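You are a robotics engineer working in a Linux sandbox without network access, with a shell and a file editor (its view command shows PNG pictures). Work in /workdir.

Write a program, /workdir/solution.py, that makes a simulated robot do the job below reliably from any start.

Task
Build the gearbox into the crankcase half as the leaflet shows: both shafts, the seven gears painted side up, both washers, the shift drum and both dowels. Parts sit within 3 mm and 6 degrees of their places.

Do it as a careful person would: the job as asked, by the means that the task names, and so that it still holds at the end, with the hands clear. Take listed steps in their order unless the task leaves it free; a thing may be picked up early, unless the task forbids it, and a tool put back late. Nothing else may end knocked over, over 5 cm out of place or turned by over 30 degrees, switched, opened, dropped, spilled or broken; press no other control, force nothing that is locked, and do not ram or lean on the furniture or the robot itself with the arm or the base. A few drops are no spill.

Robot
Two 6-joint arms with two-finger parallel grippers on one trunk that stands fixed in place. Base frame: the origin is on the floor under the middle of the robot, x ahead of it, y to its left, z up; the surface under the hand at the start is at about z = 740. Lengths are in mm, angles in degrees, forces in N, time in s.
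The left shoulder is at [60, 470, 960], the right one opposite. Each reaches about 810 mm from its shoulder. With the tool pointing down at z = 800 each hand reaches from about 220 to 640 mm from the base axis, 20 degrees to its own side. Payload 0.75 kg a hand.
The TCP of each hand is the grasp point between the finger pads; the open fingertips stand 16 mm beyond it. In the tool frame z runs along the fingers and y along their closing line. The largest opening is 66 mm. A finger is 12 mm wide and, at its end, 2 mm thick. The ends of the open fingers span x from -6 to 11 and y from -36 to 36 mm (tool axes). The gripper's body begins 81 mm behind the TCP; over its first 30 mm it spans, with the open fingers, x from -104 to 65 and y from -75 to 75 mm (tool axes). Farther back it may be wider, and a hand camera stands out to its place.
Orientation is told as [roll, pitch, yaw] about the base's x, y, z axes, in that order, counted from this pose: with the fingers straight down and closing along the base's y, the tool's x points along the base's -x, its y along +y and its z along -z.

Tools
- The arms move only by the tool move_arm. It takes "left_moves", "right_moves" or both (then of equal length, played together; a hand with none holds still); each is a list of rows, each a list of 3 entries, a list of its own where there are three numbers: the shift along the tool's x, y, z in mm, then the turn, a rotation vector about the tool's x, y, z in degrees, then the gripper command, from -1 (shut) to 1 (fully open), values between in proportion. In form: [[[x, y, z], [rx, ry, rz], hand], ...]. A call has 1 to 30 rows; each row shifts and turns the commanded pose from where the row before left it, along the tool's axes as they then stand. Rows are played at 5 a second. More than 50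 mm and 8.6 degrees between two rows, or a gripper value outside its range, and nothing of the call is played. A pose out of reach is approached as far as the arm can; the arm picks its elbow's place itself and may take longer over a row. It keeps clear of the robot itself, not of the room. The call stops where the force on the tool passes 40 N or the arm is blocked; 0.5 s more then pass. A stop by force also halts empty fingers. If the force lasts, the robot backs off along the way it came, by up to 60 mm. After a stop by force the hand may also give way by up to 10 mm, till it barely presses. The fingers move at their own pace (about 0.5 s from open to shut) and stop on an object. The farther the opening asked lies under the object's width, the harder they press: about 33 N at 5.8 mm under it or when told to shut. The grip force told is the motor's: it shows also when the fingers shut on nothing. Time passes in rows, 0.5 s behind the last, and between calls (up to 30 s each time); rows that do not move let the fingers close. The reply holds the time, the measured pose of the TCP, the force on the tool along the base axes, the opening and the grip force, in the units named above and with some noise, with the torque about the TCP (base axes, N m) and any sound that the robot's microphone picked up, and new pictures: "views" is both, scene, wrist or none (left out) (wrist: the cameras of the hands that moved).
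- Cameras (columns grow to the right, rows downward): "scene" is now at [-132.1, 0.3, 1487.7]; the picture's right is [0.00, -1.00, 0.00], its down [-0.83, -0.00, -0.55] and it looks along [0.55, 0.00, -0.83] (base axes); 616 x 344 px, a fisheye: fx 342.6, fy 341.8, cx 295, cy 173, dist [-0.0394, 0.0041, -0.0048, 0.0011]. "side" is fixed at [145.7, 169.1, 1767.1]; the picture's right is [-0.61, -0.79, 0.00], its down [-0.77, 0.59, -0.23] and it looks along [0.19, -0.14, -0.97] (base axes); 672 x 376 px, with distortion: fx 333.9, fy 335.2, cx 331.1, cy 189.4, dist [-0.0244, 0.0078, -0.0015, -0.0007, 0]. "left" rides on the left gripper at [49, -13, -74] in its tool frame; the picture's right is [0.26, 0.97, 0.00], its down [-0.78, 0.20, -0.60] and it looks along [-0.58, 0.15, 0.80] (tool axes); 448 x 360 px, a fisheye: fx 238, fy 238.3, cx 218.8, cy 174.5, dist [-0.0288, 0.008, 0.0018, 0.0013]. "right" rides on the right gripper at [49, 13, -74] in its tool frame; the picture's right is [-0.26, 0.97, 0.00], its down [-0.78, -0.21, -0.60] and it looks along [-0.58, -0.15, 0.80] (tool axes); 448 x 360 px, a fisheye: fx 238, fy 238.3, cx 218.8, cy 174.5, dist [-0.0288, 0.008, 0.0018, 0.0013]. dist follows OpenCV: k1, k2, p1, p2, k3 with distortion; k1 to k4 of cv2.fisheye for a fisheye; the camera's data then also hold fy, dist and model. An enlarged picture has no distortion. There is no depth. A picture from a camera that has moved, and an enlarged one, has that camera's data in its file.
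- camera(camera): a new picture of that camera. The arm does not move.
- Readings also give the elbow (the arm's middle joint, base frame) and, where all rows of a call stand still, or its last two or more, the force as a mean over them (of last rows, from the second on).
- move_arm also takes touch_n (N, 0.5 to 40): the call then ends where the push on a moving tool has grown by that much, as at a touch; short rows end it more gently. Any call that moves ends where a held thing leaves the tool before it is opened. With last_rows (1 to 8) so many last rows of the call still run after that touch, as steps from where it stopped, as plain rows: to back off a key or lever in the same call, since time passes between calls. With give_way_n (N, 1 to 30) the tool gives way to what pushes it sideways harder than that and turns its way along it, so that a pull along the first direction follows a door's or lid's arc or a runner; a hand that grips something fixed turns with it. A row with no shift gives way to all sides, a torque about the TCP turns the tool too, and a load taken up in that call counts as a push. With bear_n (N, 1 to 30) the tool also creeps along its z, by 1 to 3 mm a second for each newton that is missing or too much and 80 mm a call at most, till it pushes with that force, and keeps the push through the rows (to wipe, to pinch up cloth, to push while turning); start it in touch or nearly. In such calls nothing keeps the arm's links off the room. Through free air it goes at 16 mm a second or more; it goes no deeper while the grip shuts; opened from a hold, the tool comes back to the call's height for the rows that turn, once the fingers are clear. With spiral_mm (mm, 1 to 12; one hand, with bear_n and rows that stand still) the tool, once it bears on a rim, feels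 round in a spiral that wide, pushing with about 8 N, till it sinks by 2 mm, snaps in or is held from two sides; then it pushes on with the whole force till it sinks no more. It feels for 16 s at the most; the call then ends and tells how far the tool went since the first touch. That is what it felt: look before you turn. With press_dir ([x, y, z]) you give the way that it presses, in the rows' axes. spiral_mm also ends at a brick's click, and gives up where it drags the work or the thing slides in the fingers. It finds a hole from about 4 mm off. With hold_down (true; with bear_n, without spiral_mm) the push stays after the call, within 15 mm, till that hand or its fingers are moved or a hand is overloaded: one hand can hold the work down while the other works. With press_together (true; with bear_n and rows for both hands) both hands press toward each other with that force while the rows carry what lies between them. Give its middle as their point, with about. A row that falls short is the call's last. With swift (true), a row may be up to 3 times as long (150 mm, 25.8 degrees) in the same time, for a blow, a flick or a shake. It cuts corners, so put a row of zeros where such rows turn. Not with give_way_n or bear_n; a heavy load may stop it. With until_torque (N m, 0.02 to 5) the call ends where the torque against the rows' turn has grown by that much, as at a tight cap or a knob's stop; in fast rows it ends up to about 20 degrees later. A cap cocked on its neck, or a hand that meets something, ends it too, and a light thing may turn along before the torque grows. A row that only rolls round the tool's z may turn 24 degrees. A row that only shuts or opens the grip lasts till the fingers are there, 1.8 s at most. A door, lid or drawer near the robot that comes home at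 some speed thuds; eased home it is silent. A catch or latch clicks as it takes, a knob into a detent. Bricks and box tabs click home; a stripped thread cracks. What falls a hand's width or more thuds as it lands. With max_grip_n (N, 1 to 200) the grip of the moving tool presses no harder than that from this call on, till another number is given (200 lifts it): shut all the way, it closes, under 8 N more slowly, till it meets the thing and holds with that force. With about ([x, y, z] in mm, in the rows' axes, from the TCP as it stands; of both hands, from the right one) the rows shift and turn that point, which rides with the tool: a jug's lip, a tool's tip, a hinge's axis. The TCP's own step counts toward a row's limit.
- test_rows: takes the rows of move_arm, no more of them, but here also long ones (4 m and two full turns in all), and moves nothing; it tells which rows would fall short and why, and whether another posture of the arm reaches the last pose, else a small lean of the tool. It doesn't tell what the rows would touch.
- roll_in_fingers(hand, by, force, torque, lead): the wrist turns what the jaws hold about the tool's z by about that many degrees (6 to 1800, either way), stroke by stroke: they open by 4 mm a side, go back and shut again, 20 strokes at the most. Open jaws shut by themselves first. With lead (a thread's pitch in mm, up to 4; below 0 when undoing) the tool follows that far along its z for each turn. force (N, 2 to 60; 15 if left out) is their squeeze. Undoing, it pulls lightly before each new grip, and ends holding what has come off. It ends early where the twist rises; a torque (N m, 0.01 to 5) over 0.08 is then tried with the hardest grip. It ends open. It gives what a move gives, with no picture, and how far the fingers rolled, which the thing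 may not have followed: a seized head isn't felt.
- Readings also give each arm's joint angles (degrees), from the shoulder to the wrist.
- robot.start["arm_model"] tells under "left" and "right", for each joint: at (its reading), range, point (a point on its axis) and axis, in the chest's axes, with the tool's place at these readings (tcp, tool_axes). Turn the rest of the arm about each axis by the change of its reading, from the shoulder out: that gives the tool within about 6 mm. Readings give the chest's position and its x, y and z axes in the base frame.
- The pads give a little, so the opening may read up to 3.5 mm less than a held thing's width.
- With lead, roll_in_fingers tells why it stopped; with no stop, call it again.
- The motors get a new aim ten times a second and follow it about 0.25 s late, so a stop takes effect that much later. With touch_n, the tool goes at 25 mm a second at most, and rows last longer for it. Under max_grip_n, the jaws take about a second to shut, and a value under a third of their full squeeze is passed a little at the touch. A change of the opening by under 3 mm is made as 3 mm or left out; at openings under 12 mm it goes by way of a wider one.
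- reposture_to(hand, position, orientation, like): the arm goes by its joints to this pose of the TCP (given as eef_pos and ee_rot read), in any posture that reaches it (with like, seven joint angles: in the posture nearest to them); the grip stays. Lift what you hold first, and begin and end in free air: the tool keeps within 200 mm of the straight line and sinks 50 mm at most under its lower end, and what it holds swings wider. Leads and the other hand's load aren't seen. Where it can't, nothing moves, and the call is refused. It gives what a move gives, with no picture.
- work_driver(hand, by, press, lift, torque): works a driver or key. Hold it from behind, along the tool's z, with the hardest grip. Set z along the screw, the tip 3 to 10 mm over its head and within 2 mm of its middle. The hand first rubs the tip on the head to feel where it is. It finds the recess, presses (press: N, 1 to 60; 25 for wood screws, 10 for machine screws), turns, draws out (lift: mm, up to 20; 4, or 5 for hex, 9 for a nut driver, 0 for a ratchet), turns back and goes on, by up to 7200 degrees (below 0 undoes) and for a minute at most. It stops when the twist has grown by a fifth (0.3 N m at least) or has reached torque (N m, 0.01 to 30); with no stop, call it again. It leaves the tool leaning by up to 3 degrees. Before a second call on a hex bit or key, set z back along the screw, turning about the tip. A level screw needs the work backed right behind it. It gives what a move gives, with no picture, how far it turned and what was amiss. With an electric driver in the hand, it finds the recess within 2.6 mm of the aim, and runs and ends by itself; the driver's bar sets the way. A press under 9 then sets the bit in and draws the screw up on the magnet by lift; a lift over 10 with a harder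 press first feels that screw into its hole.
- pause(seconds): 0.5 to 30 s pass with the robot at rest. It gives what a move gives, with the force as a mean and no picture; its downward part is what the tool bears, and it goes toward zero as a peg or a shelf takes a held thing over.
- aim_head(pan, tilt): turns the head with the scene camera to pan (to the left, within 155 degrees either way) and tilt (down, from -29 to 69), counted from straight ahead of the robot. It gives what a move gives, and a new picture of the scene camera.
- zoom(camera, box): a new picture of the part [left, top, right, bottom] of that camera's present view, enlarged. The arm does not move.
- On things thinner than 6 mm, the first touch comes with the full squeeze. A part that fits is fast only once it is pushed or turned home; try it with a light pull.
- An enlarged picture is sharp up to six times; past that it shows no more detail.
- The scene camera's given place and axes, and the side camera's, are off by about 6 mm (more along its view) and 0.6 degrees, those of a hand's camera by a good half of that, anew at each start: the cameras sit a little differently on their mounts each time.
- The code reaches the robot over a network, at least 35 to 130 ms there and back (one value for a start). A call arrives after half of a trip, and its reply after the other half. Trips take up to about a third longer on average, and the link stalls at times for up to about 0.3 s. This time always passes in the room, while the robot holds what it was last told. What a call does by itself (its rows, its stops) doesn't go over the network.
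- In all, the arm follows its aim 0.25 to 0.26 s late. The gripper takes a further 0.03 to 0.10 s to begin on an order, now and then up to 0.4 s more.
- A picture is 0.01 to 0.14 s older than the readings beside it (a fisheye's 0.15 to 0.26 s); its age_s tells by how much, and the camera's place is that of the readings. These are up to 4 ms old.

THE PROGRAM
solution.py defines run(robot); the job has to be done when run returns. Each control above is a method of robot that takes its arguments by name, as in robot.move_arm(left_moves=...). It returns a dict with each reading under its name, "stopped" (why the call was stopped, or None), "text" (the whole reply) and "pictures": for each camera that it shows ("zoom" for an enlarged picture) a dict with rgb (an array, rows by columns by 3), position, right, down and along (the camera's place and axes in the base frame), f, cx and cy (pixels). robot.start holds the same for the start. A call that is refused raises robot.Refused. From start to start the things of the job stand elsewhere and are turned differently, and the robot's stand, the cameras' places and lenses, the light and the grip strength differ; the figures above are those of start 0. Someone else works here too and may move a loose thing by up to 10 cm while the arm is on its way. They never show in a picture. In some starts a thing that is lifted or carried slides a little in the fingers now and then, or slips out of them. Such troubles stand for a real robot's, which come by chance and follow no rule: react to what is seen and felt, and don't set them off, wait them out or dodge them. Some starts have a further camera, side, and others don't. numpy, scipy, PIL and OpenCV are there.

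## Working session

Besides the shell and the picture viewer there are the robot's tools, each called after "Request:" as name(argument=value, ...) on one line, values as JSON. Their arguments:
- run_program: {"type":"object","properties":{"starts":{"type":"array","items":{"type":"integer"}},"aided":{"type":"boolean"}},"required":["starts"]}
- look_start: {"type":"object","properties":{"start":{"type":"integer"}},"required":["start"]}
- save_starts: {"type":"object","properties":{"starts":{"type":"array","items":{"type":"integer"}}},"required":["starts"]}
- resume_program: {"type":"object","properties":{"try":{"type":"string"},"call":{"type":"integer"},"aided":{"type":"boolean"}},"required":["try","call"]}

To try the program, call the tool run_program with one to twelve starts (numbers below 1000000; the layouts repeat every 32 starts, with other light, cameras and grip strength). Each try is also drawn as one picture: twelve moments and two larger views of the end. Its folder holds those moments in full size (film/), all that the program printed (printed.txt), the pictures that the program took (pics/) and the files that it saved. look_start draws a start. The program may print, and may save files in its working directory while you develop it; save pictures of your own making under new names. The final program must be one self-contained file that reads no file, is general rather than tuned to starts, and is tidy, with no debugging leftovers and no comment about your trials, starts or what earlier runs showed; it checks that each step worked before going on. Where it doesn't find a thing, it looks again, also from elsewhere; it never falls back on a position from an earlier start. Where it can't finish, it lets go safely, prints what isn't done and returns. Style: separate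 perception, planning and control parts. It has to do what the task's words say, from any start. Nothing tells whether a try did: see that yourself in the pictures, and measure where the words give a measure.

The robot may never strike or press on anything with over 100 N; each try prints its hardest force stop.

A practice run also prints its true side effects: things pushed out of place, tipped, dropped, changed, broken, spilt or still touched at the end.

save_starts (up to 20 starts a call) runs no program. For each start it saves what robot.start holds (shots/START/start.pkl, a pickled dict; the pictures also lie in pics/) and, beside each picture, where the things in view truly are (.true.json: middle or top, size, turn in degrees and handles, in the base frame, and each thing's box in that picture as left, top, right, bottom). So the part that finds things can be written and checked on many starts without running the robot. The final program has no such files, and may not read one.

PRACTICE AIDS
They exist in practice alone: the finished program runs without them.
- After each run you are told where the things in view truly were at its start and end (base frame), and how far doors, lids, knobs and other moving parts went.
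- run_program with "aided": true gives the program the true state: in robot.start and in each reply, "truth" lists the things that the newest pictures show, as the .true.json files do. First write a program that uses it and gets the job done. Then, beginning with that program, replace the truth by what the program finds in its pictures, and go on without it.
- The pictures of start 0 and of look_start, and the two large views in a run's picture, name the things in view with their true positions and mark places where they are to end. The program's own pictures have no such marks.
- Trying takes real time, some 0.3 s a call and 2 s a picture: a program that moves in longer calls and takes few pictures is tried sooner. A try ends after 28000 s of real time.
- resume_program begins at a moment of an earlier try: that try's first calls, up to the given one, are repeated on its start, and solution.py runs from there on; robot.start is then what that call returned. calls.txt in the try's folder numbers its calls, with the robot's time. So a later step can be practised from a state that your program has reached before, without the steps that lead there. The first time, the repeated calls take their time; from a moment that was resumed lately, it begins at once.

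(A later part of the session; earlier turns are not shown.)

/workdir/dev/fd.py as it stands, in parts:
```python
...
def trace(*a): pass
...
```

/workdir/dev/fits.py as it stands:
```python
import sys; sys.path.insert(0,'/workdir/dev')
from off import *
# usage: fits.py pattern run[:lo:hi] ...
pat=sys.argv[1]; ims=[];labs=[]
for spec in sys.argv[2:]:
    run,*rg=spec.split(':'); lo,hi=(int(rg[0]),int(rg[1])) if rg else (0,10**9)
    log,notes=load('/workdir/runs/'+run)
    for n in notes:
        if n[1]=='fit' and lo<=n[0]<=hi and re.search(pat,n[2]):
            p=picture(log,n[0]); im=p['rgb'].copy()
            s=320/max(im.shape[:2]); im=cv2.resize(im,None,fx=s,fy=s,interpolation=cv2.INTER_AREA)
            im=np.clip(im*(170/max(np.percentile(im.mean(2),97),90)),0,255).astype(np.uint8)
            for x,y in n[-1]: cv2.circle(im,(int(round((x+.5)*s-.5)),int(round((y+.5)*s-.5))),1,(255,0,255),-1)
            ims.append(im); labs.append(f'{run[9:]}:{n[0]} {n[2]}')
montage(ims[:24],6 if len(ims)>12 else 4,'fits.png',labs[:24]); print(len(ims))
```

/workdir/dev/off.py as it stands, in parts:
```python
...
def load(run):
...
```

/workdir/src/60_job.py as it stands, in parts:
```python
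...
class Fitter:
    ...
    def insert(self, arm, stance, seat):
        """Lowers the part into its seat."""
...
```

```bash
cd /workdir && cat > dev/t.sh <<'EOF'
#!/bin/bash
# t.sh run start [lo hi]
awk -v lo=${3:-0} -v hi=${4:-99999} '$1+0>=lo && $1+0<=hi' /workdir/runs/$1_start$2/trace.txt | grep -v "  move" | grep -v " look " | cut -c1-${W:-190}
EOF
chmod +x dev/t.sh; dev/t.sh 016 0 0 330
```

```text
   8 case 501 508 [408.53 -12.94  -0.  ]
   8 leaflet 0.8709677419354839 [181.32 -58.33 740.  ] [ 0.99 -0.12 -0.  ]
  14     sighting 0.73 [  85.  -188.8  744. ] [0. 0. 1.]
  14     sighting 0.32 [  35.  -238.8  744. ] [0. 0. 1.]
  14 found main shaft [  85.  -188.8  744. ] [0. 0. 1.]
  14     sighting 0.87 [  35.  -238.8  744. ] [0. 0. 1.]
  14 found countershaft [  35.  -238.8  744. ] [0. 0. 1.]
  14     sighting 0.87 [ 40.46 240.07 740.12] [0. 0. 1.]
  14 found red gear [ 40.46 240.07 740.12] [0. 0. 1.]
  14     sighting 0.89 [221.52 218.76 740.03] [0. 0. 1.]
  14     sighting 0.43 [-158.49 -272.75  740.21] [-0.01  0.01  1.  ]
  14 found yellow gear [221.52 218.76 740.03] [0. 0. 1.]
  14     sighting 0.79 [  3.93 164.95 740.11] [0.01 0.   1.  ]
  14 found green gear [  3.93 164.95 740.11] [0.01 0.   1.  ]
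  14     sighting 0.82 [-146.49  -64.15  740.07] [ 0. -0.  1.]
  14 found blue gear [-146.49  -64.15  740.07] [ 0. -0.  1.]
  14     sighting 0.86 [-176.81  178.16  740.03] [0. 0. 1.]
  14 found white gear [-176.81  178.16  740.03] [0. 0. 1.]
  14     sighting 0.87 [-168.48   43.49  740.05] [ 0. -0.  1.]
  14 found orange gear [-168.48   43.49  740.05] [ 0. -0.  1.]
  14     sighting 0.83 [-113.64  211.02  740.07] [0. 0. 1.]
  14 found purple gear [-113.64  211.02  740.07] [0. 0. 1.]
  14     sighting 0.64 [-183.13 -178.99  740.05] [-0.01 -0.    1.  ]
  14 found shift drum [-183.13 -178.99  740.05] [-0.01 -0.    1.  ]
  14     sighting 0.91 [-151.24 -278.05  740.05] [ 0. -0.  1.]
  14     sighting 0.67 [-129.   -186.22  740.03] [ 0. -0.  1.]
  14 found countershaft's washer [-151.24 -278.05  740.05] [ 0. -0.  1.]
  14 found main shaft's washer [-129.   -186.22  740.03] [ 0. -0.  1.]
  14     sighting 0.67 [ -49.34 -290.14  740.01] [ 0. -0.  1.]
  14     sighting 0.58 [-134.16 -320.38  740.02] [ 0. -0.  1.]
  14 found left dowel [ -49.34 -290.14  740.01] [ 0. -0.  1.]
  14 found right dowel [-134.16 -320.38  740.02] [ 0. -0.  1.]
  48 plan main shaft right 0.0 0.0 lean 7 7 
  51 measure main shaft 142 183 166 183 0.89 [  84.74 -188.7   744.11] [ 0.01 -0.    1.  ] moved [-0.26  0.1   0.11]
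  57 at part -0.6 [-0.34 -0.41  0.56] [-2.5 -0.8  2.3]
  58 gripped 16.1 [-0.2  -0.    1.17] [3.8 1.7 7.5]
  66 held main shaft 38 50 shift [-0.1  -0.09 -0.28] turn [-0.05 -0.71  0.01] w 16.1
  66 replanned 0.1 [ 0.43  0.73 -1.47 -0.58  0.42 -0.  ]
  69 over mouth [ 0.33 -0.31 -3.42]
  72 entered -0.1 [ 0.59  1.04 -9.53] [-7.4 -9.6 -1. ]
  75 down 0.2 [-0.05  0.35 -0.23] [-0.7 -0.8  4.8]
  80 seated main shaft 142 183 0.35 [0.21 0.7  0.03] [-0. -0.  1.]
  80 plan countershaft right 0.0 0.2 lean 7 7 
  83 measure countershaft 156 181 166 181 0.88 [  35.28 -239.15  744.31] [ 0. -0.  1.] moved [ 0.28 -0.35  0.31]
  88 at part -1.7 [-0.11  0.2   1.74] [-1.8 -1.9  1.9]
  89 gripped 16.0 [-0.62  0.08  1.74] [-2.6 -1.2  3. ]
  96 held countershaft 56 60 shift [-1.86 -0.03  0.05] turn [-0.15 -1.62  0.02] w 16.0
  96 replanned 0.4 [-0.17  0.24 -1.93 -1.62 -0.15 -0.  ]
 102 over mouth [-0.15  0.29 -5.04]
 107 entered 0.9 [ -1.48  -0.4  -10.51] [10.  10.1 -3.4]
 110 down 0.6 [-1.11 -0.35 -0.55] [3.3 2.  2.2]
 115 seated countershaft 147 180 0.38 [-0.68  0.32  0.63] [0. 0. 1.]
 115 plan red gear left 0.5 1.7 lean 20 20 
 121 measure red gear 78 84 82 84 0.89 [ 39.93 240.87 739.79] [0. 0. 1.] moved [-0.52  0.8  -0.33]
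 128 at part 0.1 [-0.07  0.29 -0.1 ] [ 1.4 -1.7  4.2]
 129 gripped 54.5 [-0.24  0.33  0.29] [-2.1  1.7  5.7]
 132 held red gear 62 79 shift [2.01 0.48 6.12] turn [-0.16 -1.1   0.06] w 54.5
 132 replanned 1.8 [-0.67 -0.17  6.17  0.98  0.53 -0.  ]
 137 over mouth [-0.32 -0.49 -2.84]
 139 entered 0.7 [ -0.08   0.09 -58.64] [ 12.7 -18.5  -2.2]
 144 down 1.4 [-0.69 -0.18 -1.44] [ 2.6 -1.5  2.6]
 149 seated red gear 33 33 0.32 [0.53 0.11 0.27] [ 0. -0.  1.]
 149 plan yellow gear left 0.5 1.0 lean 20 20 
 152 measure yellow gear 81 85 83 85 0.89 [221.7  220.01 739.73] [ 0. -0.  1.] moved [ 0.18  1.26 -0.3 ]
 156 at part -1.4 [ 1.14 -0.37  1.35] [-14.7   5.7   4. ]
 157 gripped 48.2 [ 0.07 -0.21  1.16] [-11.4   4.6   2.3]
 158 STOPPED stopped in row 7 (left hand): the held thing left the tool; the commanded pose is now the measured one
 160 TROUBLE holding it left the fingers
 160 TROUBLE yellow gear it left the fingers
 163 comb [172.74 210.38 753.05] 250 209 0.21909064622798785 left
 166     sighting 0.9 [220.17 221.37 740.03] [ 0. -0.  1.]
 166 found yellow gear [220.17 221.37 740.03] [ 0. -0.  1.]
 166 plan yellow gear left 0.4 1.0 lean 20 20 
 169 measure yellow gear 80 84 84 84 0.89 [220.67 221.51 739.75] [ 0. -0.  1.] moved [ 0.5   0.14 -0.28]
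 173 at part -0.2 [ 0.3  -0.42  0.19] [-14.7   6.8   3.3]
 174 gripped 48.2 [ 0.37 -0.02  0.29] [-6.8  3.3  4.3]
 175 STOPPED stopped in row 6 (left hand): the held thing left the tool; the commanded pose is now the measured one
 177 TROUBLE holding it left the fingers
 177 TROUBLE yellow gear it left the fingers
 180 comb [168.23 210.85 752.52] 255 211 0.18457688767708139 left
 183     sighting 0.78 [217.08 222.25 740.01] [ 0. -0.  1.]
 183 found yellow gear [217.08 222.25 740.01] [ 0. -0.  1.]
 183 plan yellow gear left 0.4 1.0 lean 20 20 
 186 measure yellow gear 79 84 84 84 0.89 [217.31 222.12 739.58] [ 0. -0.  1.] moved [ 0.24 -0.13 -0.44]
 191 at part 0.7 [-0.44  0.29 -0.67] [12.8 -6.1 -4. ]
 192 gripped 48.1 [-0.51  0.29  0.12] [14.3 -8.   0.2]
 195 held yellow gear 58 77 shift [-0.33  0.28 -0.13] turn [-0.15 -0.3   0.06] w 48.1
 195 replanned 1.0 [-0.62  0.02 -0.35  0.26  0.21 -0.  ]
 197 over mouth [ 0.13 -0.07 -4.59]
 201 entered 0.2 [ -0.66   0.11 -58.83] [ 1.3 -2.3  2.8]
 206 down 0.5 [-1.18 -0.22 -0.5 ] [-2.3  5.4  1.7]
 211 seated yellow gear 31 31 0.39 [ 0.38 -0.11  0.38] [-0. -0.  1.]
 211 plan green gear left 0.6 0.8 lean 20 20 
 214 measure green gear 70 84 70 84 0.75 [  4.65 164.93 739.82] [ 0. -0.  1.] moved [ 0.72 -0.02 -0.29]
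 218 at part -0.7 [ 0.79 -0.47  0.68] [-6.4  6.   4.3]
 219 gripped 41.5 [-0.83  0.29  0.79] [-5.9  4.3  2.7]
 220 STOPPED stopped in row 6 (left hand): the held thing left the tool; the commanded pose is now the measured one
 222 TROUBLE holding it left the fingers
 222 TROUBLE green gear it left the fingers
 225 comb [-33.   150.   766.74] 487 225 0.011853962397639183 left
 228     sighting 0.61 [  3.02 166.3  740.02] [0. 0. 1.]
 228 found green gear [  3.02 166.3  740.02] [0. 0. 1.]
 228 plan green gear left 0.6 0.8 lean 20 20 
 231 measure green gear 68 84 67 84 0.74 [  2.64 166.43 739.47] [ 0. -0.  1.] moved [-0.38  0.12 -0.55]
 236 at part 0.4 [-0.63  0.55 -0.36] [ 0.  -0.3  4.6]
 237 gripped 41.5 [-0.81  0.43 -0.26] [-4.7  3.   4.2]
 240 held green gear 51 78 shift [-0.08  0.13 -0.23] turn [-0.   -0.94  0.  ] w 41.5
 240 replanned 0.9 [-0.47 -0.29  0.03  0.93  0.17 -0.  ]
 244 over mouth [-0.22  0.11 -6.3 ]
 247 entered -0.4 [ -0.71  -0.16 -46.98] [ 11.5 -15.5  -0.3]
 251 down 1.5 [-1.21 -0.52 -1.5 ] [ 3.8 -2.   3. ]
 256 seated green gear 31 31 0.28 [ 0.12  0.05 -0.35] [-0. -0.  1.]
 256 plan blue gear right 0.1 0.1 lean 0 0 
 262 measure blue gear 1 85 2 85 0.0 [-151.57  -50.17  740.08] [ 0. -0.  1.] moved [-5.09 13.98  0.  ]
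 262 TROUBLE blue gear it is not where it was seen
 264 comb [-133.   -100.    757.71] 420 225 0.002004543672583467 right
 267 comb [-165.16   26.47  754.44] 66 51 0.06268508175224977 right
 270     sighting 0.68 [-155.08  -11.25  740.03] [-0.  0.  1.]
 270 found blue gear [-155.08  -11.25  740.03] [-0.  0.  1.]
 270 plan blue gear right 0.2 0.1 lean 7 7 
 273 measure blue gear 67 84 82 84 0.87 [-155.57  -12.15  739.41] [-0.  0.  1.] moved [-0.49 -0.9  -0.62]
 277 at part 0.2 [ 0.2   0.4  -0.18] [-3.  -5.9  2.7]
 278 gripped 34.4 [0.   0.1  0.02] [-2.3 -5.3  2.7]
 281 held blue gear 59 84 shift [ 1.21 -0.15 -0.19] turn [ 0.   -0.99 -0.  ] w 34.4
 281 replanned 0.2 [-0.36  1.98 -0.11 -0.97  0.17  0.  ]
 283 over mouth [ 0.6  -0.38 -3.76]
 286 entered -0.6 [ -0.12   0.58 -31.52] [-4.4 -6.7  0.3]
 289 down 0.5 [-1.27  0.06 -0.46] [3.1 3.  3.4]
 294 seated blue gear 34 34 0.43 [-0.12  0.23  0.  ] [-0. -0.  1.]
 294 plan white gear left 0.4 0.5 lean 14 14 
 301 measure white gear 66 80 72 80 0.88 [-176.94  177.32  740.34] [0. 0. 1.] moved [-0.14 -0.84  0.31]
 307 at part -0.6 [-0.26  0.3   0.56] [-2.6  5.5  3.9]
 308 gripped 26.2 [0.03 0.79 0.76] [-3.8  6.3  3.7]
 311 held white gear 55 70 shift [ 1.77  0.04 -0.48] turn [-0.28 -0.16  0.07] w 26.2
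 311 replanned 1.0 [  0.25  -1.46  -0.8    0.14   0.3  -10.  ]
 313 over mouth [-0.05  0.16 -5.71]
 319 entered -0.5 [ -0.43   0.41 -78.3 ] [ 10.4 -12.6   1. ]
 326 down 0.9 [-0.88  0.46 -0.91] [ 2.2 -2.2  7.5]
```

View /workdir/runs/016_start0/film.png

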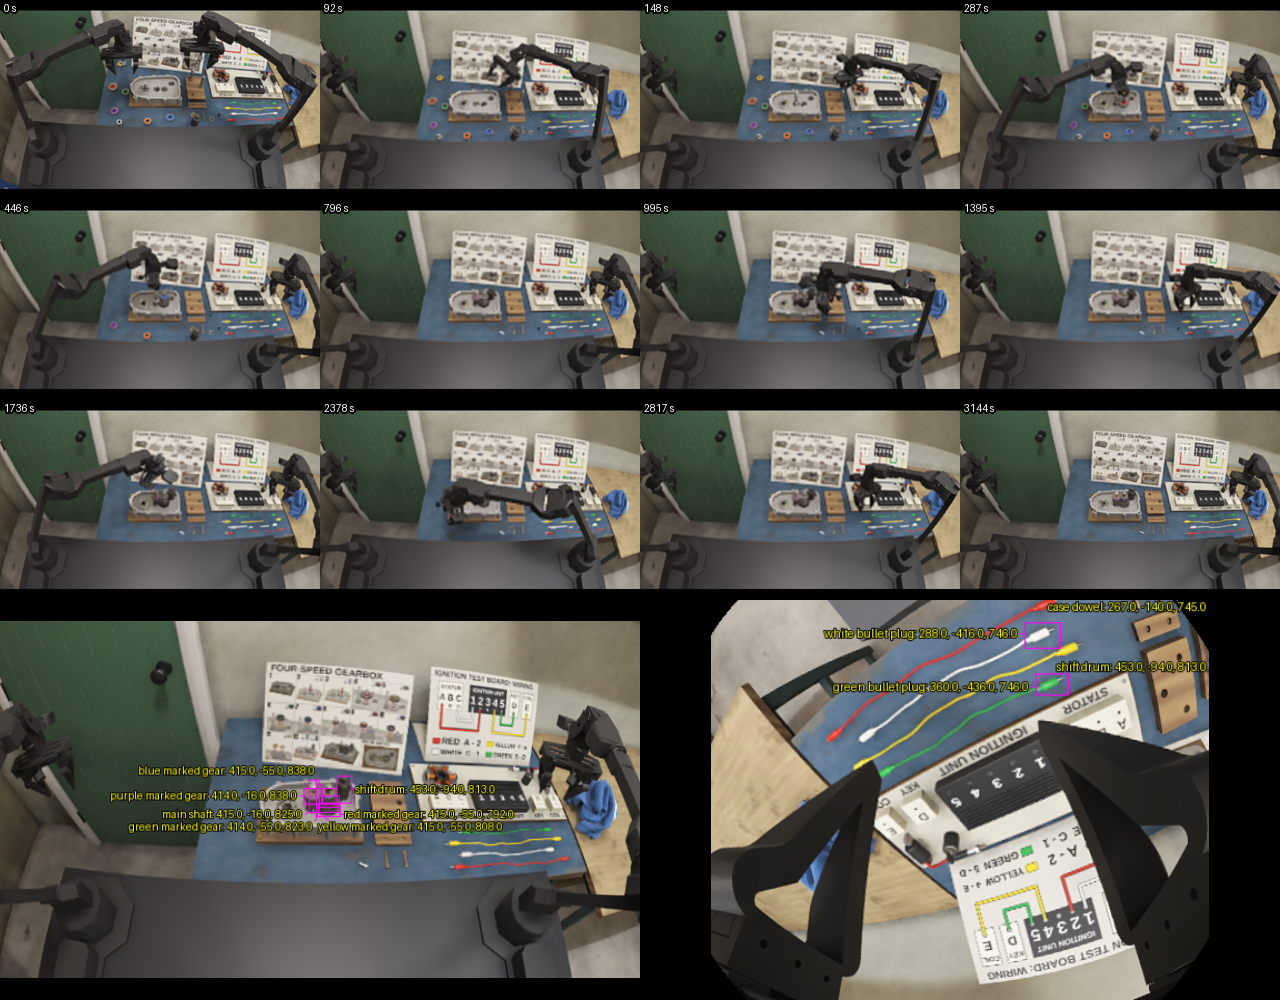

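```bash
cd /workdir && cat > dev/rows.py <<'EOF'
import sys; sys.path.insert(0,'/workdir/dev')
from off import *
log,notes=load('/workdir/runs/'+sys.argv[1])
for i in range(int(sys.argv[2]),int(sys.argv[3])+1):
    n,k,r=log[i]
    h='left' if 'left_moves' in k or k.get('hand')=='left' else 'right'
    rows=k.get(h+'_moves',[])
    print(i,n,{a:b for a,b in k.items() if 'moves' not in a and a not in('like','position','orientation')},'t',r.get('time_s'),r.get(h+'_eef_pos'),'w',r.get(h+'_width'),'g',r.get(h+'_grip_force'),[l for l in r.get('text','').split('\n') if not l.startswith(('left','right','chest','head','time'))][:3])
    if len(sys.argv)>4:
        for row in rows: print('      ',np.array(row[0]),np.array(row[1]),round(row[2],2))
EOF
python3 dev/rows.py 016_start0 156 160 1; python3 dev/rows.py 016_start0 174 176 1;  python3 dev/rows.py 016_start0 192 194 1; grep -h "STOPPED" runs/016*/trace.txt | cut -c1-100
```

```text
156 move_arm {} t 227.7 [634.1, 202.0, 758.6] w 63.0 g 0.0 []
       [ 1.16 -0.08  3.85] [-0.02  0.02 -0.03] 0.91
157 move_arm {'max_grip_n': 200} t 228.8 [635.1, 201.8, 758.8] w 48.2 g 33.2 []
       [0. 0. 0.] [0. 0. 0.] -1.0
       [0. 0. 0.] [0. 0. 0.] -1.0
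158 move_arm {} t 231.3 [635.2, 202.9, 896.6] w 0.0 g 25.8 ['stopped in row 7 (left hand): the held thing left the tool; the commanded pose is now the measured one']
       [-13.32   1.07 -20.35] [-0.44 -1.77 -0.08] -1.0
       [ -9.54   1.38 -26.2 ] [-0.06  0.01 -0.08] -1.0
       [-11.16   1.62 -27.23] [-0.1  -0.24 -0.09] -1.0
       [ -9.62   1.45 -26.2 ] [-0.07  0.01 -0.11] -1.0
       [ -9.63   1.46 -26.21] [-0.07  0.01 -0.12] -1.0
       [ -9.64   1.47 -26.22] [-0.07  0.01 -0.14] -1.0
       [ -9.66   1.47 -26.24] [-0.07  0.   -0.17] -1.0
       [ 9.97 -3.54 22.71] [0.55 2.19 0.36] -1.0
       [ -2.72 -28.59  -0.09] [ 1.46 -0.01  3.88] -1.0
       [ -3.47 -28.51   0.16] [ 1.46 -0.03  3.89] -1.0
       [ -4.21 -28.4    0.4 ] [ 1.46 -0.05  3.9 ] -1.0
       [ -4.95 -28.28   0.64] [ 1.46 -0.07  3.9 ] -1.0
       [ -5.69 -28.13   0.89] [ 1.45 -0.09  3.91] -1.0
       [ -6.43 -27.96   1.13] [ 1.45 -0.11  3.92] -1.0
       [ -7.17 -27.77   1.38] [ 1.45 -0.13  3.92] -1.0
       [ -7.9  -27.55   1.63] [ 1.45 -0.15  3.93] -1.0
       [ -8.62 -27.32   1.88] [ 1.45 -0.17  3.93] -1.0
       [ -9.34 -27.06   2.13] [ 1.45 -0.19  3.94] -1.0
       [-10.06 -26.77   2.38] [ 1.44 -0.21  3.94] -1.0
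       [-10.77 -26.47   2.63] [ 1.44 -0.23  3.95] -1.0
       [ -7.1    2.57 -20.95] [-1.01 -1.81  0.09] -1.0
       [ 5.99 -0.83 16.58] [0.03 0.   0.1 ] -1.0
       [0. 0. 0.] [0. 0. 0.] -1.0
       [0. 0. 0.] [0. 0. 0.] -1.0
159 pause {'seconds': 0.5} t 232.3 [261.2, -524.6, 1043.5] w 65.6 g 0.1 []
160 reposture_to {'hand': 'left'} t 233.1 [634.6, 203.8, 892.7] w 0.0 g 25.1 []
174 move_arm {'max_grip_n': 200} t 254.2 [633.4, 203.5, 759.6] w 48.2 g 32.8 []
       [0. 0. 0.] [0. 0. 0.] -1.0
       [0. 0. 0.] [0. 0. 0.] -1.0
175 move_arm {} t 256.6 [633.1, 204.1, 869.3] w 0.0 g 22.5 ['stopped in row 6 (left hand): the held thing left the tool; the commanded pose is now the measured one']
       [-14.75   3.51 -21.63] [-0.35 -2.31 -0.01] -1.0
       [ -9.6    1.33 -26.2 ] [-0.07  0.01 -0.08] -1.0
       [ -9.98   1.41 -26.43] [-0.08 -0.05 -0.09] -1.0
       [ -9.63   1.39 -26.2 ] [-0.07  0.01 -0.11] -1.0
       [ -9.64   1.41 -26.21] [-0.07  0.01 -0.13] -1.0
       [ -9.65   1.42 -26.22] [-0.07  0.01 -0.15] -1.0
       [ -9.66   1.41 -26.24] [-0.07  0.   -0.17] -1.0
       [ 9.86 -3.51 22.59] [0.56 2.18 0.35] -1.0
       [ -3.06 -28.53   0.08] [ 1.43 -0.01  3.86] -1.0
       [ -3.78 -28.45   0.31] [ 1.43 -0.03  3.86] -1.0
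       [ -4.5  -28.35   0.54] [ 1.43 -0.05  3.87] -1.0
       [ -5.22 -28.23   0.77] [ 1.43 -0.07  3.88] -1.0
       [ -5.94 -28.09   1.01] [ 1.43 -0.09  3.89] -1.0
       [ -6.66 -27.92   1.24] [ 1.43 -0.11  3.89] -1.0
       [ -7.38 -27.73   1.48] [ 1.43 -0.13  3.9 ] -1.0
       [ -8.09 -27.53   1.71] [ 1.42 -0.15  3.91] -1.0
       [ -8.8  -27.3    1.95] [ 1.42 -0.16  3.91] -1.0
       [ -9.5  -27.04   2.19] [ 1.42 -0.18  3.92] -1.0
       [-10.2  -26.77   2.43] [ 1.42 -0.2   3.92] -1.0
       [-10.89 -26.48   2.67] [ 1.42 -0.22  3.93] -1.0
       [ -7.08   2.53 -20.95] [-1.   -1.82  0.09] -1.0
       [ 5.99 -0.85 16.6 ] [0.03 0.   0.11] -1.0
       [0. 0. 0.] [0. 0. 0.] -1.0
       [0. 0. 0.] [0. 0. 0.] -1.0
176 pause {'seconds': 0.5} t 257.6 [261.5, -524.4, 1043.9] w 65.6 g 0.1 []
192 move_arm {'max_grip_n': 200} t 277.8 [630.9, 203.8, 759.6] w 48.1 g 33.1 []
       [0. 0. 0.] [0. 0. 0.] -1.0
       [0. 0. 0.] [0. 0. 0.] -1.0
193 move_arm {} t 283.3 [414.3, -53.1, 911.4] w 48.1 g 33.0 []
       [ -6.41   0.68 -14.32] [-0.09 -0.23 -0.04] -1.0
       [ -6.08   0.65 -14.45] [-0.1  -0.23 -0.04] -1.0
       [ -9.84   1.41 -26.4 ] [-0.08 -0.03 -0.09] -1.0
       [ -9.58   1.4  -26.23] [-0.08  0.01 -0.11] -1.0
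       [ -9.59   1.42 -26.24] [-0.08  0.01 -0.13] -1.0
       [ -9.59   1.42 -26.25] [-0.07  0.01 -0.15] -1.0
       [ -9.59   1.42 -26.27] [-0.07  0.   -0.17] -1.0
       [ 9.76 -3.5  22.47] [0.56 2.18 0.35] -1.0
       [ -3.27 -28.35   0.14] [ 1.43 -0.02  3.84] -1.0
       [ -3.98 -28.28   0.37] [ 1.43 -0.04  3.85] -1.0
       [ -4.69 -28.18   0.6 ] [ 1.43 -0.06  3.86] -1.0
       [ -5.4  -28.06   0.83] [ 1.42 -0.08  3.87] -1.0
       [ -6.11 -27.93   1.06] [ 1.42 -0.1   3.88] -1.0
       [ -6.82 -27.77   1.29] [ 1.42 -0.12  3.89] -1.0
       [ -7.53 -27.59   1.53] [ 1.42 -0.13  3.89] -1.0
       [ -8.24 -27.38   1.76] [ 1.42 -0.15  3.9 ] -1.0
       [ -8.94 -27.16   2.  ] [ 1.42 -0.17  3.91] -1.0
       [ -9.64 -26.91   2.24] [ 1.42 -0.19  3.91] -1.0
       [-10.33 -26.65   2.48] [ 1.42 -0.21  3.92] -1.0
       [-11.02 -26.36   2.72] [ 1.42 -0.23  3.93] -1.0
       [ -7.09   2.53 -20.96] [-1.   -1.82  0.09] -1.0
       [ 5.92 -0.84 16.45] [0.03 0.   0.11] -1.0
       [0. 0. 0.] [0. 0. 0.] -1.0
       [0. 0. 0.] [0. 0. 0.] -1.0
194 camera {'camera': 'left'} t None None w None g None ['taken']
 158 STOPPED stopped in row 7 (left hand): the held thing left the tool; the commanded pose is now t
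 175 STOPPED stopped in row 6 (left hand): the held thing left the tool; the commanded pose is now t
 220 STOPPED stopped in row 6 (left hand): the held thing left the tool; the commanded pose is now t
 487 STOPPED stopped in row 1 (right hand): it sank and bears again, or is held from two sides; the 
 821 STOPPED stopped in row 1 (right hand): it sank and bears again, or is held from two sides; the 
 141 STOPPED stopped in row 1 (right hand): it sank and bears again, or is held from two sides; the 
 437 STOPPED stopped in row 6 (right hand): the held thing left the tool; the commanded pose is now 
 588 STOPPED stopped in row 1 (right hand): it sank and bears again, or is held from two sides; the 
 140 STOPPED stopped in row 1 (right hand): it sank and bears again, or is held from two sides; the 
 248 STOPPED stopped in row 10 (left hand): the held thing left the tool; the commanded pose is now 
```

```bash
cd /workdir && for s in 0 2 7 18 22 24; do echo "== $s"; grep -E " held | gripped |TROUBLE|STOPPED" runs/016_start$s/trace.txt | grep -v -E "nowhere|holding|no way" | awk '$2=="held"||$2=="TROUBLE"||$2=="STOPPED"' | cut -c1-130; done
```

```text
== 0
  66 held main shaft 38 50 shift [-0.1  -0.09 -0.28] turn [-0.05 -0.71  0.01] w 16.1
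  96 held countershaft 56 60 shift [-1.86 -0.03  0.05] turn [-0.15 -1.62  0.02] w 16.0
 132 held red gear 62 79 shift [2.01 0.48 6.12] turn [-0.16 -1.1   0.06] w 54.5
 158 STOPPED stopped in row 7 (left hand): the held thing left the tool; the commanded pose is now the measured one
 160 TROUBLE yellow gear it left the fingers
 175 STOPPED stopped in row 6 (left hand): the held thing left the tool; the commanded pose is now the measured one
 177 TROUBLE yellow gear it left the fingers
 195 held yellow gear 58 77 shift [-0.33  0.28 -0.13] turn [-0.15 -0.3   0.06] w 48.1
 220 STOPPED stopped in row 6 (left hand): the held thing left the tool; the commanded pose is now the measured one
 222 TROUBLE green gear it left the fingers
 240 held green gear 51 78 shift [-0.08  0.13 -0.23] turn [-0.   -0.94  0.  ] w 41.5
 262 TROUBLE blue gear it is not where it was seen
 281 held blue gear 59 84 shift [ 1.21 -0.15 -0.19] turn [ 0.   -0.99 -0.  ] w 34.4
 311 held white gear 55 70 shift [ 1.77  0.04 -0.48] turn [-0.28 -0.16  0.07] w 26.2
 346 held orange gear 75 84 shift [ 1.39 -0.03 -0.42] turn [-0.11 -0.82  0.01] w 33.0
 379 held purple gear 52 84 shift [-0.02  0.06  0.36] turn [-0.08 -1.67  0.02] w 39.5
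 417 held countershaft's washer 41 72 shift [ 0.02 -0.09 -0.11] turn [-0.15 -0.11  0.  ] w 26.2
 433 TROUBLE main shaft's washer it is not where it was seen
 454 held main shaft's washer 32 75 shift [ 4.33  0.32 -4.83] turn [-0.21  1.04  0.  ] w 26.4
 479 held shift drum 73 146 shift [ 2.41 -0.38  0.2 ] turn [0.71 3.19 0.09] w 34.2
 487 STOPPED stopped in row 1 (right hand): it sank and bears again, or is held from two sides; the commanded pose is now the meas
 508 held left dowel 13 18 shift [-11.38  -0.03   7.39] turn [  0.01 -20.95  -0.  ] w 8.5
 512 held left dowel 10 18 shift [-0.15 -0.07 -0.03] turn [-0.02 -0.52 -0.  ] w 8.5
 516 held left dowel 13 18 shift [ 0.21 -0.05  0.02] turn [0.08 0.66 0.01] w 8.5
 520 held left dowel 15 19 shift [-2.5  -0.1  -4.91] turn [ -0.05 -12.72  -0.02] w 8.5
 523 held left dowel 13 18 shift [ 0.31 -0.1  -0.2 ] turn [0.03 0.78 0.01] w 8.5
 531 TROUBLE left dowel it sits badly in the fingers
 536 TROUBLE left dowel it is not where it was seen
 803 held left dowel 16 27 shift [-3.72 -0.26  0.53] turn [  0.  -14.3   0. ] w 8.5
 806 held left dowel 18 27 shift [ 0.08  0.17 -0.14] turn [ 0.   -0.19  0.  ] w 8.5
 821 STOPPED stopped in row 1 (right hand): it sank and bears again, or is held from two sides; the commanded pose is now the meas
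 832 TROUBLE right dowel it is not where it was seen
== 2
  74 held main shaft 17 30 shift [2.56 0.08 1.75] turn [ 0.15  4.94 -0.06] w 16.2
 119 held countershaft 44 61 shift [-1.3   0.34  0.  ] turn [-0.04 -1.7   0.01] w 16.0
 149 held red gear 57 80 shift [-0.46 -0.18 -0.37] turn [-0.43 -0.58  0.16] w 54.6
 182 held yellow gear 62 78 shift [ 0.05  0.   -0.2 ] turn [-0.37 -0.28  0.13] w 48.2
 207 held green gear 61 85 shift [-0.38  0.03 -0.15] turn [-0.14 -0.99 -0.05] w 41.2
 237 held blue gear 56 79 shift [-2.31  0.04  0.24] turn [-0.31 -1.69  0.11] w 34.6
 266 held white gear 52 67 shift [ 0.33  0.02 -0.32] turn [-0.38  0.02  0.1 ] w 26.0
 297 held orange gear 53 84 shift [-1.18  0.1   0.22] turn [-0.48 -1.53  0.12] w 33.2
 326 held purple gear 44 84 shift [-0.37  0.03 -0.06] turn [-0.49 -0.85  0.12] w 39.6
 361 held countershaft's washer 34 75 shift [-0.5   0.39 -1.03] turn [-0.35 -1.47  0.13] w 26.0
 388 held main shaft's washer 46 72 shift [-0.78  0.15  0.74] turn [-0.2 -2.   0. ] w 26.2
 417 held main shaft's washer 25 69 shift [ 1.18 -0.14 -1.38] turn [-0.14  0.26  0.  ] w 26.2
 444 held shift drum 68 105 shift [-2.34 -0.33  2.03] turn [0.27 0.39 0.07] w 34.2
 476 held shift drum 15 68 shift [ -9.69   0.15 -14.39] turn [  0.16 -11.79  -0.02] w 34.2
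 501 held shift drum 17 68 shift [ -9.66  -0.13 -14.57] turn [  0.37 -11.82   0.03] w 34.2
 518 held shift drum 19 92 shift [-8.92 -0.3   1.03] turn [-0.11 -7.32 -0.06] w 34.2
 525 TROUBLE shift drum it does not go in
 531 TROUBLE shift drum it is not where it was seen
== 7
  70 held main shaft 33 54 shift [-3.46 -0.14  0.21] turn [ 0.09 -2.5  -0.03] w 16.3
 113 held countershaft 61 87 shift [-4.52  0.08  0.03] turn [ 0.27 -4.72 -0.07] w 16.2
 145 held red gear 58 78 shift [ 0.03 -0.29 -0.49] turn [-0.29 -0.76  0.1 ] w 54.8
 173 held yellow gear 76 85 shift [ 0.13 -0.15 -0.09] turn [-0.07 -0.37 -0.02] w 48.1
 202 held green gear 54 84 shift [-0.53 -0.07 -0.32] turn [-0.06 -0.6  -0.02] w 41.5
 228 held blue gear 63 84 shift [-0.43 -0.02  0.19] turn [-0.14 -0.89 -0.05] w 34.7
 254 held white gear 43 77 shift [-0.78  0.18  2.26] turn [ 0.14 -0.21 -0.03] w 26.5
 286 held orange gear 58 84 shift [-0.02 -0.07 -0.26] turn [-0.12 -0.94  0.03] w 33.2
 316 held purple gear 53 84 shift [ 0.1  -0.02  0.44] turn [-0.18 -1.36  0.05] w 39.7
 349 held countershaft's washer 40 73 shift [-0.4   0.5  -1.09] turn [-0.15  0.6   0.  ] w 26.5
 377 held main shaft's washer 55 74 shift [-0.39  0.26  0.31] turn [-0.14  1.46 -0.07] w 26.2
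 403 held shift drum 69 150 shift [-2.77  1.72  1.77] turn [-1.35 -1.31  0.34] w 34.6
 443 held left dowel 11 16 shift [-0.56 -0.06 -0.34] turn [ 0.08 -2.4   0.  ] w 8.6
 475 held right dowel 15 18 shift [-14.29  -0.18   0.51] turn [ -0.02 -27.73   0.  ] w 8.6
 478 held right dowel 7 10 shift [-0.12 -0.02 -0.19] turn [ 0.   -0.38  0.  ] w 8.6
 499 TROUBLE right dowel it is not in its seat
 922 TROUBLE right dowel it is not where it was seen
1060 TROUBLE right dowel it is not where it was seen
== 18
  88 held main shaft 22 27 shift [-0.4   0.19  4.5 ] turn [-0.05  0.72  0.01] w 16.2
 124 held countershaft 53 78 shift [-0.51 -0.2  -1.18] turn [ 0.23 -0.77  0.03] w 16.2
 141 STOPPED stopped in row 1 (right hand): it sank and bears again, or is held from two sides; the commanded pose is now the meas
 168 held red gear 80 84 shift [ 1.34 -0.36 -0.75] turn [-0.26 -0.14  0.03] w 54.7
 199 held red gear 72 84 shift [-0.79  0.12 -0.33] turn [ 0.11 -1.75 -0.03] w 54.7
 233 held yellow gear 84 84 shift [ 0.44 -0.16 -0.62] turn [0.13 0.42 0.  ] w 47.9
 255 held yellow gear 82 84 shift [-1.94  0.02 -0.23] turn [ 0.14 -0.83 -0.02] w 47.9
 287 held green gear 46 70 shift [1.6  0.02 1.62] turn [-0.28 -1.16  0.18] w 41.3
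 316 held blue gear 66 84 shift [ 0.73  0.01 -0.45] turn [-0.19 -0.87  0.  ] w 34.9
 341 held blue gear 65 84 shift [-0.15  0.01 -0.33] turn [ 0.1  -0.93 -0.01] w 34.9
 371 held white gear 50 80 shift [-0.59  0.04 -0.15] turn [-0.04 -6.5  -0.02] w 26.4
 408 held orange gear 52 75 shift [-1.24  0.02 -0.76] turn [ 0.32 -1.89 -0.12] w 33.0
 437 STOPPED stopped in row 6 (right hand): the held thing left the tool; the commanded pose is now the measured one
 439 TROUBLE purple gear it left the fingers
 456 held purple gear 60 78 shift [-0.36 -0.02 -0.73] turn [ 0.12 -1.24 -0.04] w 40.0
 488 held countershaft's washer 28 56 shift [-0.06 -0.15 -0.81] turn [ 0.03 -0.04  0.  ] w 26.4
 515 TROUBLE main shaft's washer the fingers did not close on it
 534 TROUBLE main shaft's washer the fingers did not close on it
 551 TROUBLE main shaft's washer the fingers did not close on it
 571 TROUBLE main shaft's washer the fingers did not close on it
 588 TROUBLE main shaft's washer the fingers did not close on it
 606 TROUBLE main shaft's washer the fingers did not close on it
 624 TROUBLE main shaft's washer the fingers did not close on it
 642 TROUBLE main shaft's washer the fingers did not close on it
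== 22
  65 held main shaft 46 71 shift [-0.94 -0.3  -0.68] turn [ 0.38 -1.32 -0.1 ] w 16.3
 104 held countershaft 58 73 shift [-2.24 -0.06 -0.55] turn [ 0.08 -2.09 -0.01] w 16.3
 142 held red gear 62 73 shift [ 0.4   0.52 -0.25] turn [-0.07  0.87  0.03] w 55.0
 168 held red gear 81 84 shift [-0.64 -0.07  0.24] turn [ 0.05 -1.56 -0.01] w 54.7
 200 held yellow gear 82 84 shift [-0.02  0.22  0.51] turn [ 0.23 -0.19  0.  ] w 48.0
 224 held yellow gear 75 84 shift [-0.29 -0.03 -0.06] turn [-0.17 -1.27  0.04] w 48.2
 253 held green gear 64 85 shift [-2.27  0.15 -0.05] turn [-0.29 -0.49  0.  ] w 41.3
 284 held green gear 62 84 shift [-0.15 -0.    0.32] turn [ 0.   -1.16 -0.  ] w 41.5
 306 TROUBLE blue gear it is not where it was seen
 328 held blue gear 60 80 shift [ 0.69  0.02 -0.23] turn [ 0.16 -1.26 -0.06] w 34.8
 354 held white gear 60 80 shift [-0.48 -0.05  0.38] turn [ 0.21 -0.63 -0.05] w 25.9
 385 held orange gear 55 79 shift [-1.41 -0.04  0.77] turn [ 0.21 -2.07 -0.08] w 32.9
 417 held purple gear 68 84 shift [-0.56 -0.03  0.79] turn [ 0.13 -1.78 -0.03] w 40.1
 446 held countershaft's washer 34 72 shift [ 0.29 -0.14 -0.31] turn [-0.06 -0.31  0.  ] w 26.2
 473 held main shaft's washer 27 76 shift [ 0.04 -0.43  2.6 ] turn [-0.19  3.4   0.05] w 26.2
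 504 held shift drum 73 150 shift [-0.48  0.28  1.54] turn [-0.35  0.75  0.04] w 34.3
 534 held left dowel 11 20 shift [ 0.99 -0.07 -2.25] turn [ 0.09  2.73 -0.01] w 8.6
 575 held right dowel 13 15 shift [-6.71 -0.11 -0.17] turn [  0.   -17.26   0.  ] w 8.6
 578 held right dowel 15 17 shift [-3.83 -0.03  0.16] turn [ 0.02 -9.56  0.01] w 8.6
 581 held right dowel 14 16 shift [ 0.12  0.09 -0.36] turn [ 0.   -0.08  0.  ] w 8.6
 588 STOPPED stopped in row 1 (right hand): it sank and bears again, or is held from two sides; the commanded pose is now the meas
 595 TROUBLE right dowel it is not in its seat
 657 TROUBLE right dowel it is not where it was seen
 669 TROUBLE right dowel it is not where it was seen
 681 TROUBLE right dowel it is not where it was seen
 744 TROUBLE right dowel it is not where it was seen
 807 TROUBLE right dowel it is not where it was seen
 870 TROUBLE right dowel it is not where it was seen
 882 TROUBLE right dowel it is not where it was seen
== 24
  86 held main shaft 47 64 shift [-2.68  0.37  0.16] turn [-0.14 -2.04  0.02] w 16.1
 126 held countershaft 72 94 shift [-0.53  0.07 -0.75] turn [ 0.14 -1.11  0.02] w 16.1
 140 STOPPED stopped in row 1 (right hand): it sank and bears again, or is held from two sides; the commanded pose is now the meas
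 164 held red gear 61 81 shift [ 0.04 -0.39 -0.26] turn [-0.26 -1.64  0.1 ] w 54.5
 194 held yellow gear 73 84 shift [-0.58 -0.15  0.14] turn [-0.16 -0.75 -0.06] w 48.3
 222 held green gear 54 82 shift [ 0.59  0.   -0.99] turn [-0.36 -1.48  0.13] w 41.4
 248 STOPPED stopped in row 10 (left hand): the held thing left the tool; the commanded pose is now the measured one
 250 TROUBLE blue gear it left the fingers
```

```bash
cd /workdir && python3 dev/rows.py 016_start24 247 250 1; python3 dev/rows.py 016_start18 436 439 1; python3 dev/rows.py 016_start0 220 221;  dev/t.sh 016 18 420 520; grep -n -i -E "thud|sound|click|clat" runs/016*/calls.txt | head; python3 - <<'EOF'
import sys; sys.path.insert(0,'/workdir/dev')
from off import *
for d in sorted(glob.glob('/workdir/runs/016*')):
    log,_=load(d)
    for i,(n,k,r) in enumerate(log):
        for l in r.get('text','').split('\n'):
            if re.search('sound|thud|heard|click',l): print(d[-8:],i,l)
EOF
```

```text
247 move_arm {'max_grip_n': 200} t 365.2 [305.2, 233.8, 755.8] w 34.5 g 24.9 []
       [0. 0. 0.] [0. 0. 0.] -1.0
       [0. 0. 0.] [0. 0. 0.] -1.0
248 move_arm {} t 368.3 [315.4, 215.1, 924.3] w 0.0 g 19.5 ['heard: thud, thud, thud', 'stopped in row 10 (left hand): the held thing left the tool; the commanded pose is now the measured one']
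       [ -1.9   -0.64 -13.67] [-0.   -1.49 -0.01] -1.0
       [  9.48  -0.08 -26.31] [-0.04  0.   -0.07] -1.0
       [  7.46  -0.07 -28.12] [-0.03 -0.37 -0.08] -1.0
       [  9.46  -0.12 -26.44] [-0.01  0.   -0.09] -1.0
       [  9.47  -0.13 -26.44] [ 0.    0.   -0.09] -1.0
       [  9.49  -0.15 -26.43] [ 0.01  0.   -0.09] -1.0
       [  9.51  -0.16 -26.42] [ 0.02  0.   -0.09] -1.0
       [-3.4  -1.1  10.18] [0.1  1.43 0.08] -1.0
       [-19.61  -5.71  -7.1 ] [ 0.66 -2.1  -7.68] -1.0
       [-18.46  -8.67  -6.16] [ 0.97 -1.98 -7.67] -1.0
       [-16.81 -11.38  -5.24] [ 1.26 -1.81 -7.65] -1.0
       [-14.71 -13.74  -4.33] [ 1.51 -1.59 -7.63] -1.0
       [-12.24 -15.68  -3.44] [ 1.74 -1.35 -7.62] -1.0
       [ -9.5  -17.14  -2.58] [ 1.92 -1.07 -7.6 ] -1.0
       [ -6.57 -18.09  -1.76] [ 2.06 -0.76 -7.59] -1.0
       [ -3.56 -18.49  -0.97] [ 2.15 -0.44 -7.57] -1.0
       [ -0.56 -18.36  -0.22] [ 2.19 -0.11 -7.56] -1.0
       [  2.32 -17.7    0.48] [ 2.18  0.23 -7.55] -1.0
       [  4.98 -16.56   1.13] [ 2.12  0.56 -7.54] -1.0
       [  7.35 -15.     1.73] [ 2.01  0.87 -7.53] -1.0
       [  9.36 -13.07   2.27] [ 1.85  1.17 -7.52] -1.0
       [ 10.95 -10.85   2.75] [ 1.65  1.44 -7.51] -1.0
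       [12.09 -8.45  3.17] [ 1.41  1.67 -7.5 ] -1.0
       [12.74 -5.93  3.53] [ 1.14  1.87 -7.49] -1.0
       [12.92 -3.41  3.81] [ 0.84  2.02 -7.49] -1.0
       [  6.23  -1.95 -20.99] [1.15 1.35 0.52] -1.0
       [-5.84  0.61 16.11] [-0.01 -0.01  0.05] -1.0
       [0. 0. 0.] [0. 0. 0.] -1.0
       [0. 0. 0.] [0. 0. 0.] -1.0
249 pause {'seconds': 0.5} t 369.3 [262.8, -523.8, 1044.0] w 65.8 g 0.1 []
250 reposture_to {'hand': 'left'} t 370.1 [315.5, 215.3, 923.6] w 0.0 g 19.4 []
436 move_arm {'max_grip_n': 200} t 621.4 [349.4, -25.5, 755.7] w 40.0 g 23.3 []
       [0. 0. 0.] [0. 0. 0.] -1.0
       [0. 0. 0.] [0. 0. 0.] -1.0
437 move_arm {} t 623.9 [347.8, -26.0, 879.1] w 0.0 g 18.5 ['stopped in row 6 (right hand): the held thing left the tool; the commanded pose is now the measured one']
       [  5.83  -4.01 -18.75] [ 1.56 -0.25  0.26] -1.0
       [  8.31   0.47 -24.23] [ 0.01 -0.04 -0.04] -1.0
       [  8.81  -1.92 -26.34] [ 0.43 -0.08  0.1 ] -1.0
       [  8.28   0.39 -24.3 ] [ 0.01 -0.04 -0.05] -1.0
       [  8.27   0.39 -24.31] [ 0.01 -0.04 -0.05] -1.0
       [  8.26   0.4  -24.31] [ 0.02 -0.04 -0.06] -1.0
       [  8.25   0.41 -24.32] [ 0.02 -0.04 -0.06] -1.0
       [  8.24   0.43 -24.32] [ 0.02 -0.03 -0.07] -1.0
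       [-4.82 -0.08 18.99] [-1.75  0.15 -0.2 ] -1.0
       [ 2.01 -1.81  1.98] [ 0.08 -1.18  7.71] -1.0
       [ 1.84 -2.09  1.87] [-0.05 -1.17  7.72] -1.0
       [ 1.62 -2.36  1.76] [-0.17 -1.16  7.72] -1.0
       [ 1.37 -2.6   1.65] [-0.3  -1.13  7.73] -1.0
       [ 1.07 -2.82  1.53] [-0.42 -1.09  7.74] -1.0
       [ 0.74 -3.    1.42] [-0.53 -1.04  7.74] -1.0
       [ 0.38 -3.14  1.3 ] [-0.64 -0.97  7.75] -1.0
       [-0.01 -3.23  1.18] [-0.74 -0.9   7.75] -1.0
       [-0.42 -3.28  1.06] [-0.83 -0.81  7.76] -1.0
       [-0.84 -3.27  0.95] [-0.91 -0.72  7.76] -1.0
       [-1.26 -3.2   0.83] [-0.98 -0.61  7.77] -1.0
       [-1.69 -3.08  0.71] [-1.04 -0.5   7.77] -1.0
       [-2.1  -2.9   0.59] [-1.09 -0.39  7.78] -1.0
       [-2.49 -2.66  0.46] [-1.12 -0.27  7.78] -1.0
       [-2.86 -2.36  0.34] [-1.14 -0.15  7.78] -1.0
       [-3.19 -2.01  0.22] [-1.15 -0.02  7.79] -1.0
       [-3.48 -1.61  0.1 ] [-1.15  0.1   7.79] -1.0
       [-3.71 -1.17 -0.02] [-1.13  0.22  7.79] -1.0
       [-3.89 -0.7  -0.15] [-1.1   0.34  7.79] -1.0
       [-4.01 -0.2  -0.27] [-1.06  0.46  7.8 ] -1.0
       [-4.06  0.33 -0.39] [-1.    0.57  7.8 ] -1.0
438 pause {'seconds': 0.5} t 625.0 [347.9, -25.9, 879.3] w 0.0 g 18.1 []
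439 reposture_to {'hand': 'right'} t 625.8 [347.6, -26.3, 876.4] w 0.0 g 18.0 []
220 move_arm {} t 311.2 [415.5, 152.1, 868.3] w 0.0 g 26.1 ['stopped in row 6 (left hand): the held thing left the tool; the commanded pose is now the measured one']
221 pause {'seconds': 0.5} t 312.3 [261.6, -524.3, 1043.8] w 65.6 g 0.1 []
 421 down 1.5 [ 0.15 -1.18 -1.54] [1.8 1.5 3.9]
 426 seated orange gear 33 33 0.42 [-0.08  0.24  0.27] [-0.  0.  1.]
 426 plan purple gear right 0.7 0.7 lean 20 20 
 429 measure purple gear 76 84 78 84 0.79 [-114.05   -6.91  739.52] [ 0. -0.  1.] moved [ 0.   -0.05 -0.56]
 435 at part 0.5 [-0.17  0.99 -0.52] [-3.7 -7.   3.1]
 436 gripped 40.0 [-0.47  0.69 -0.02] [-1.5 -0.8  6.6]
 437 STOPPED stopped in row 6 (right hand): the held thing left the tool; the commanded pose is now the measured one
 439 TROUBLE holding it left the fingers
 439 TROUBLE purple gear it left the fingers
 442 comb [-133.    -40.    759.24] 460 225 0.01567521885891837 right
 445     sighting 0.64 [-131.41  -24.71  740.03] [-0. -0.  1.]
 445 found purple gear [-131.41  -24.71  740.03] [-0. -0.  1.]
 445 plan purple gear right 0.6 0.5 lean 20 20 
 448 measure purple gear 68 84 79 84 0.85 [-130.94  -25.1   739.92] [ 0. -0.  1.] moved [ 0.47 -0.39 -0.11]
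 452 at part 0.0 [ 0.44  0.05 -0.05] [ -5.3 -11.3   4.8]
 453 gripped 40.0 [-0.49 -0.9   0.03] [-2.9 -7.2  5. ]
 456 held purple gear 60 78 shift [-0.36 -0.02 -0.73] turn [ 0.12 -1.24 -0.04] w 40.0
 456 replanned 0.5 [-0.07  0.27 -0.81 -1.19  0.34  0.  ]
 459 over mouth [-0.47 -0.61 -2.46]
 462 entered -0.3 [ -0.32  -0.42 -47.96] [8.  8.3 1.3]
 467 down 0.9 [ 0.05 -1.43 -0.94] [2.4 4.5 6.6]
 473 seated purple gear 34 34 0.43 [0.04 0.41 0.22] [ 0. -0.  1.]
 473 plan countershaft's washer right 0.0 0.9 lean 0 7 
 476 measure countershaft's washer 86 86 65 87 0.9 [-126.1  -276.14  740.21] [ 0. -0.  1.] moved [0.09 1.21 0.16]
 484 at part -0.3 [1.29 0.96 0.32] [-2.5 -1.2  7.9]
 485 gripped 26.4 [0.66 1.37 0.11] [ 0.3 -0.9  1.6]
 488 held countershaft's washer 28 56 shift [-0.06 -0.15 -0.81] turn [ 0.03 -0.04  0.  ] w 26.4
 488 replanned 0.9 [-0.49 -1.81 -1.12 -0.02  0.04  0.  ]
 490 over mouth [ 0.32 -0.15 -5.57]
 493 entered 1.4 [ -0.91  -1.82 -14.42] [-3.1 -2.5  1.5]
 496 down -0.5 [ 0.45 -1.32  0.52] [11.3 12.9  0.4]
 501 seated countershaft's washer 40 44 0.53 [ 0.07 -0.12  1.09] [ 0. -0.  1.]
 501 plan main shaft's washer right 1.0 0.8 lean 14 14 
 504 measure main shaft's washer 35 37 17 37 0.4 [-145.24 -143.06  746.59] [-0.  0.  1.] moved [-1.57 -0.11 -0.2 ]
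 513 at part -4.6 [-1.11 -0.38  4.61] [-1.7 -0.1 -1. ]
 514 gripped 0.0 [-1.32 -0.39  4.62] [-0.2 -0.4 -0.9]
 515 TROUBLE main shaft's washer the fingers did not close on it
 517 comb [-133.   -180.    753.38] 425 225 0.002689368018598982 right
 520     sighting 0.87 [-143.8  -142.99  746.68] [-0.  0.  1.]
 520 found main shaft's washer [-143.8  -142.99  746.68] [-0.  0.  1.]
 520 plan main shaft's washer right 1.0 0.8 lean 14 14 
_start18 514 heard: thud
_start24 248 heard: thud, thud, thud
```

```bash
cd /workdir && python3 dev/fits.py dowel 016_start0:500:830 016_start7:430:500 016_start22:525:600
```

```text
25
```

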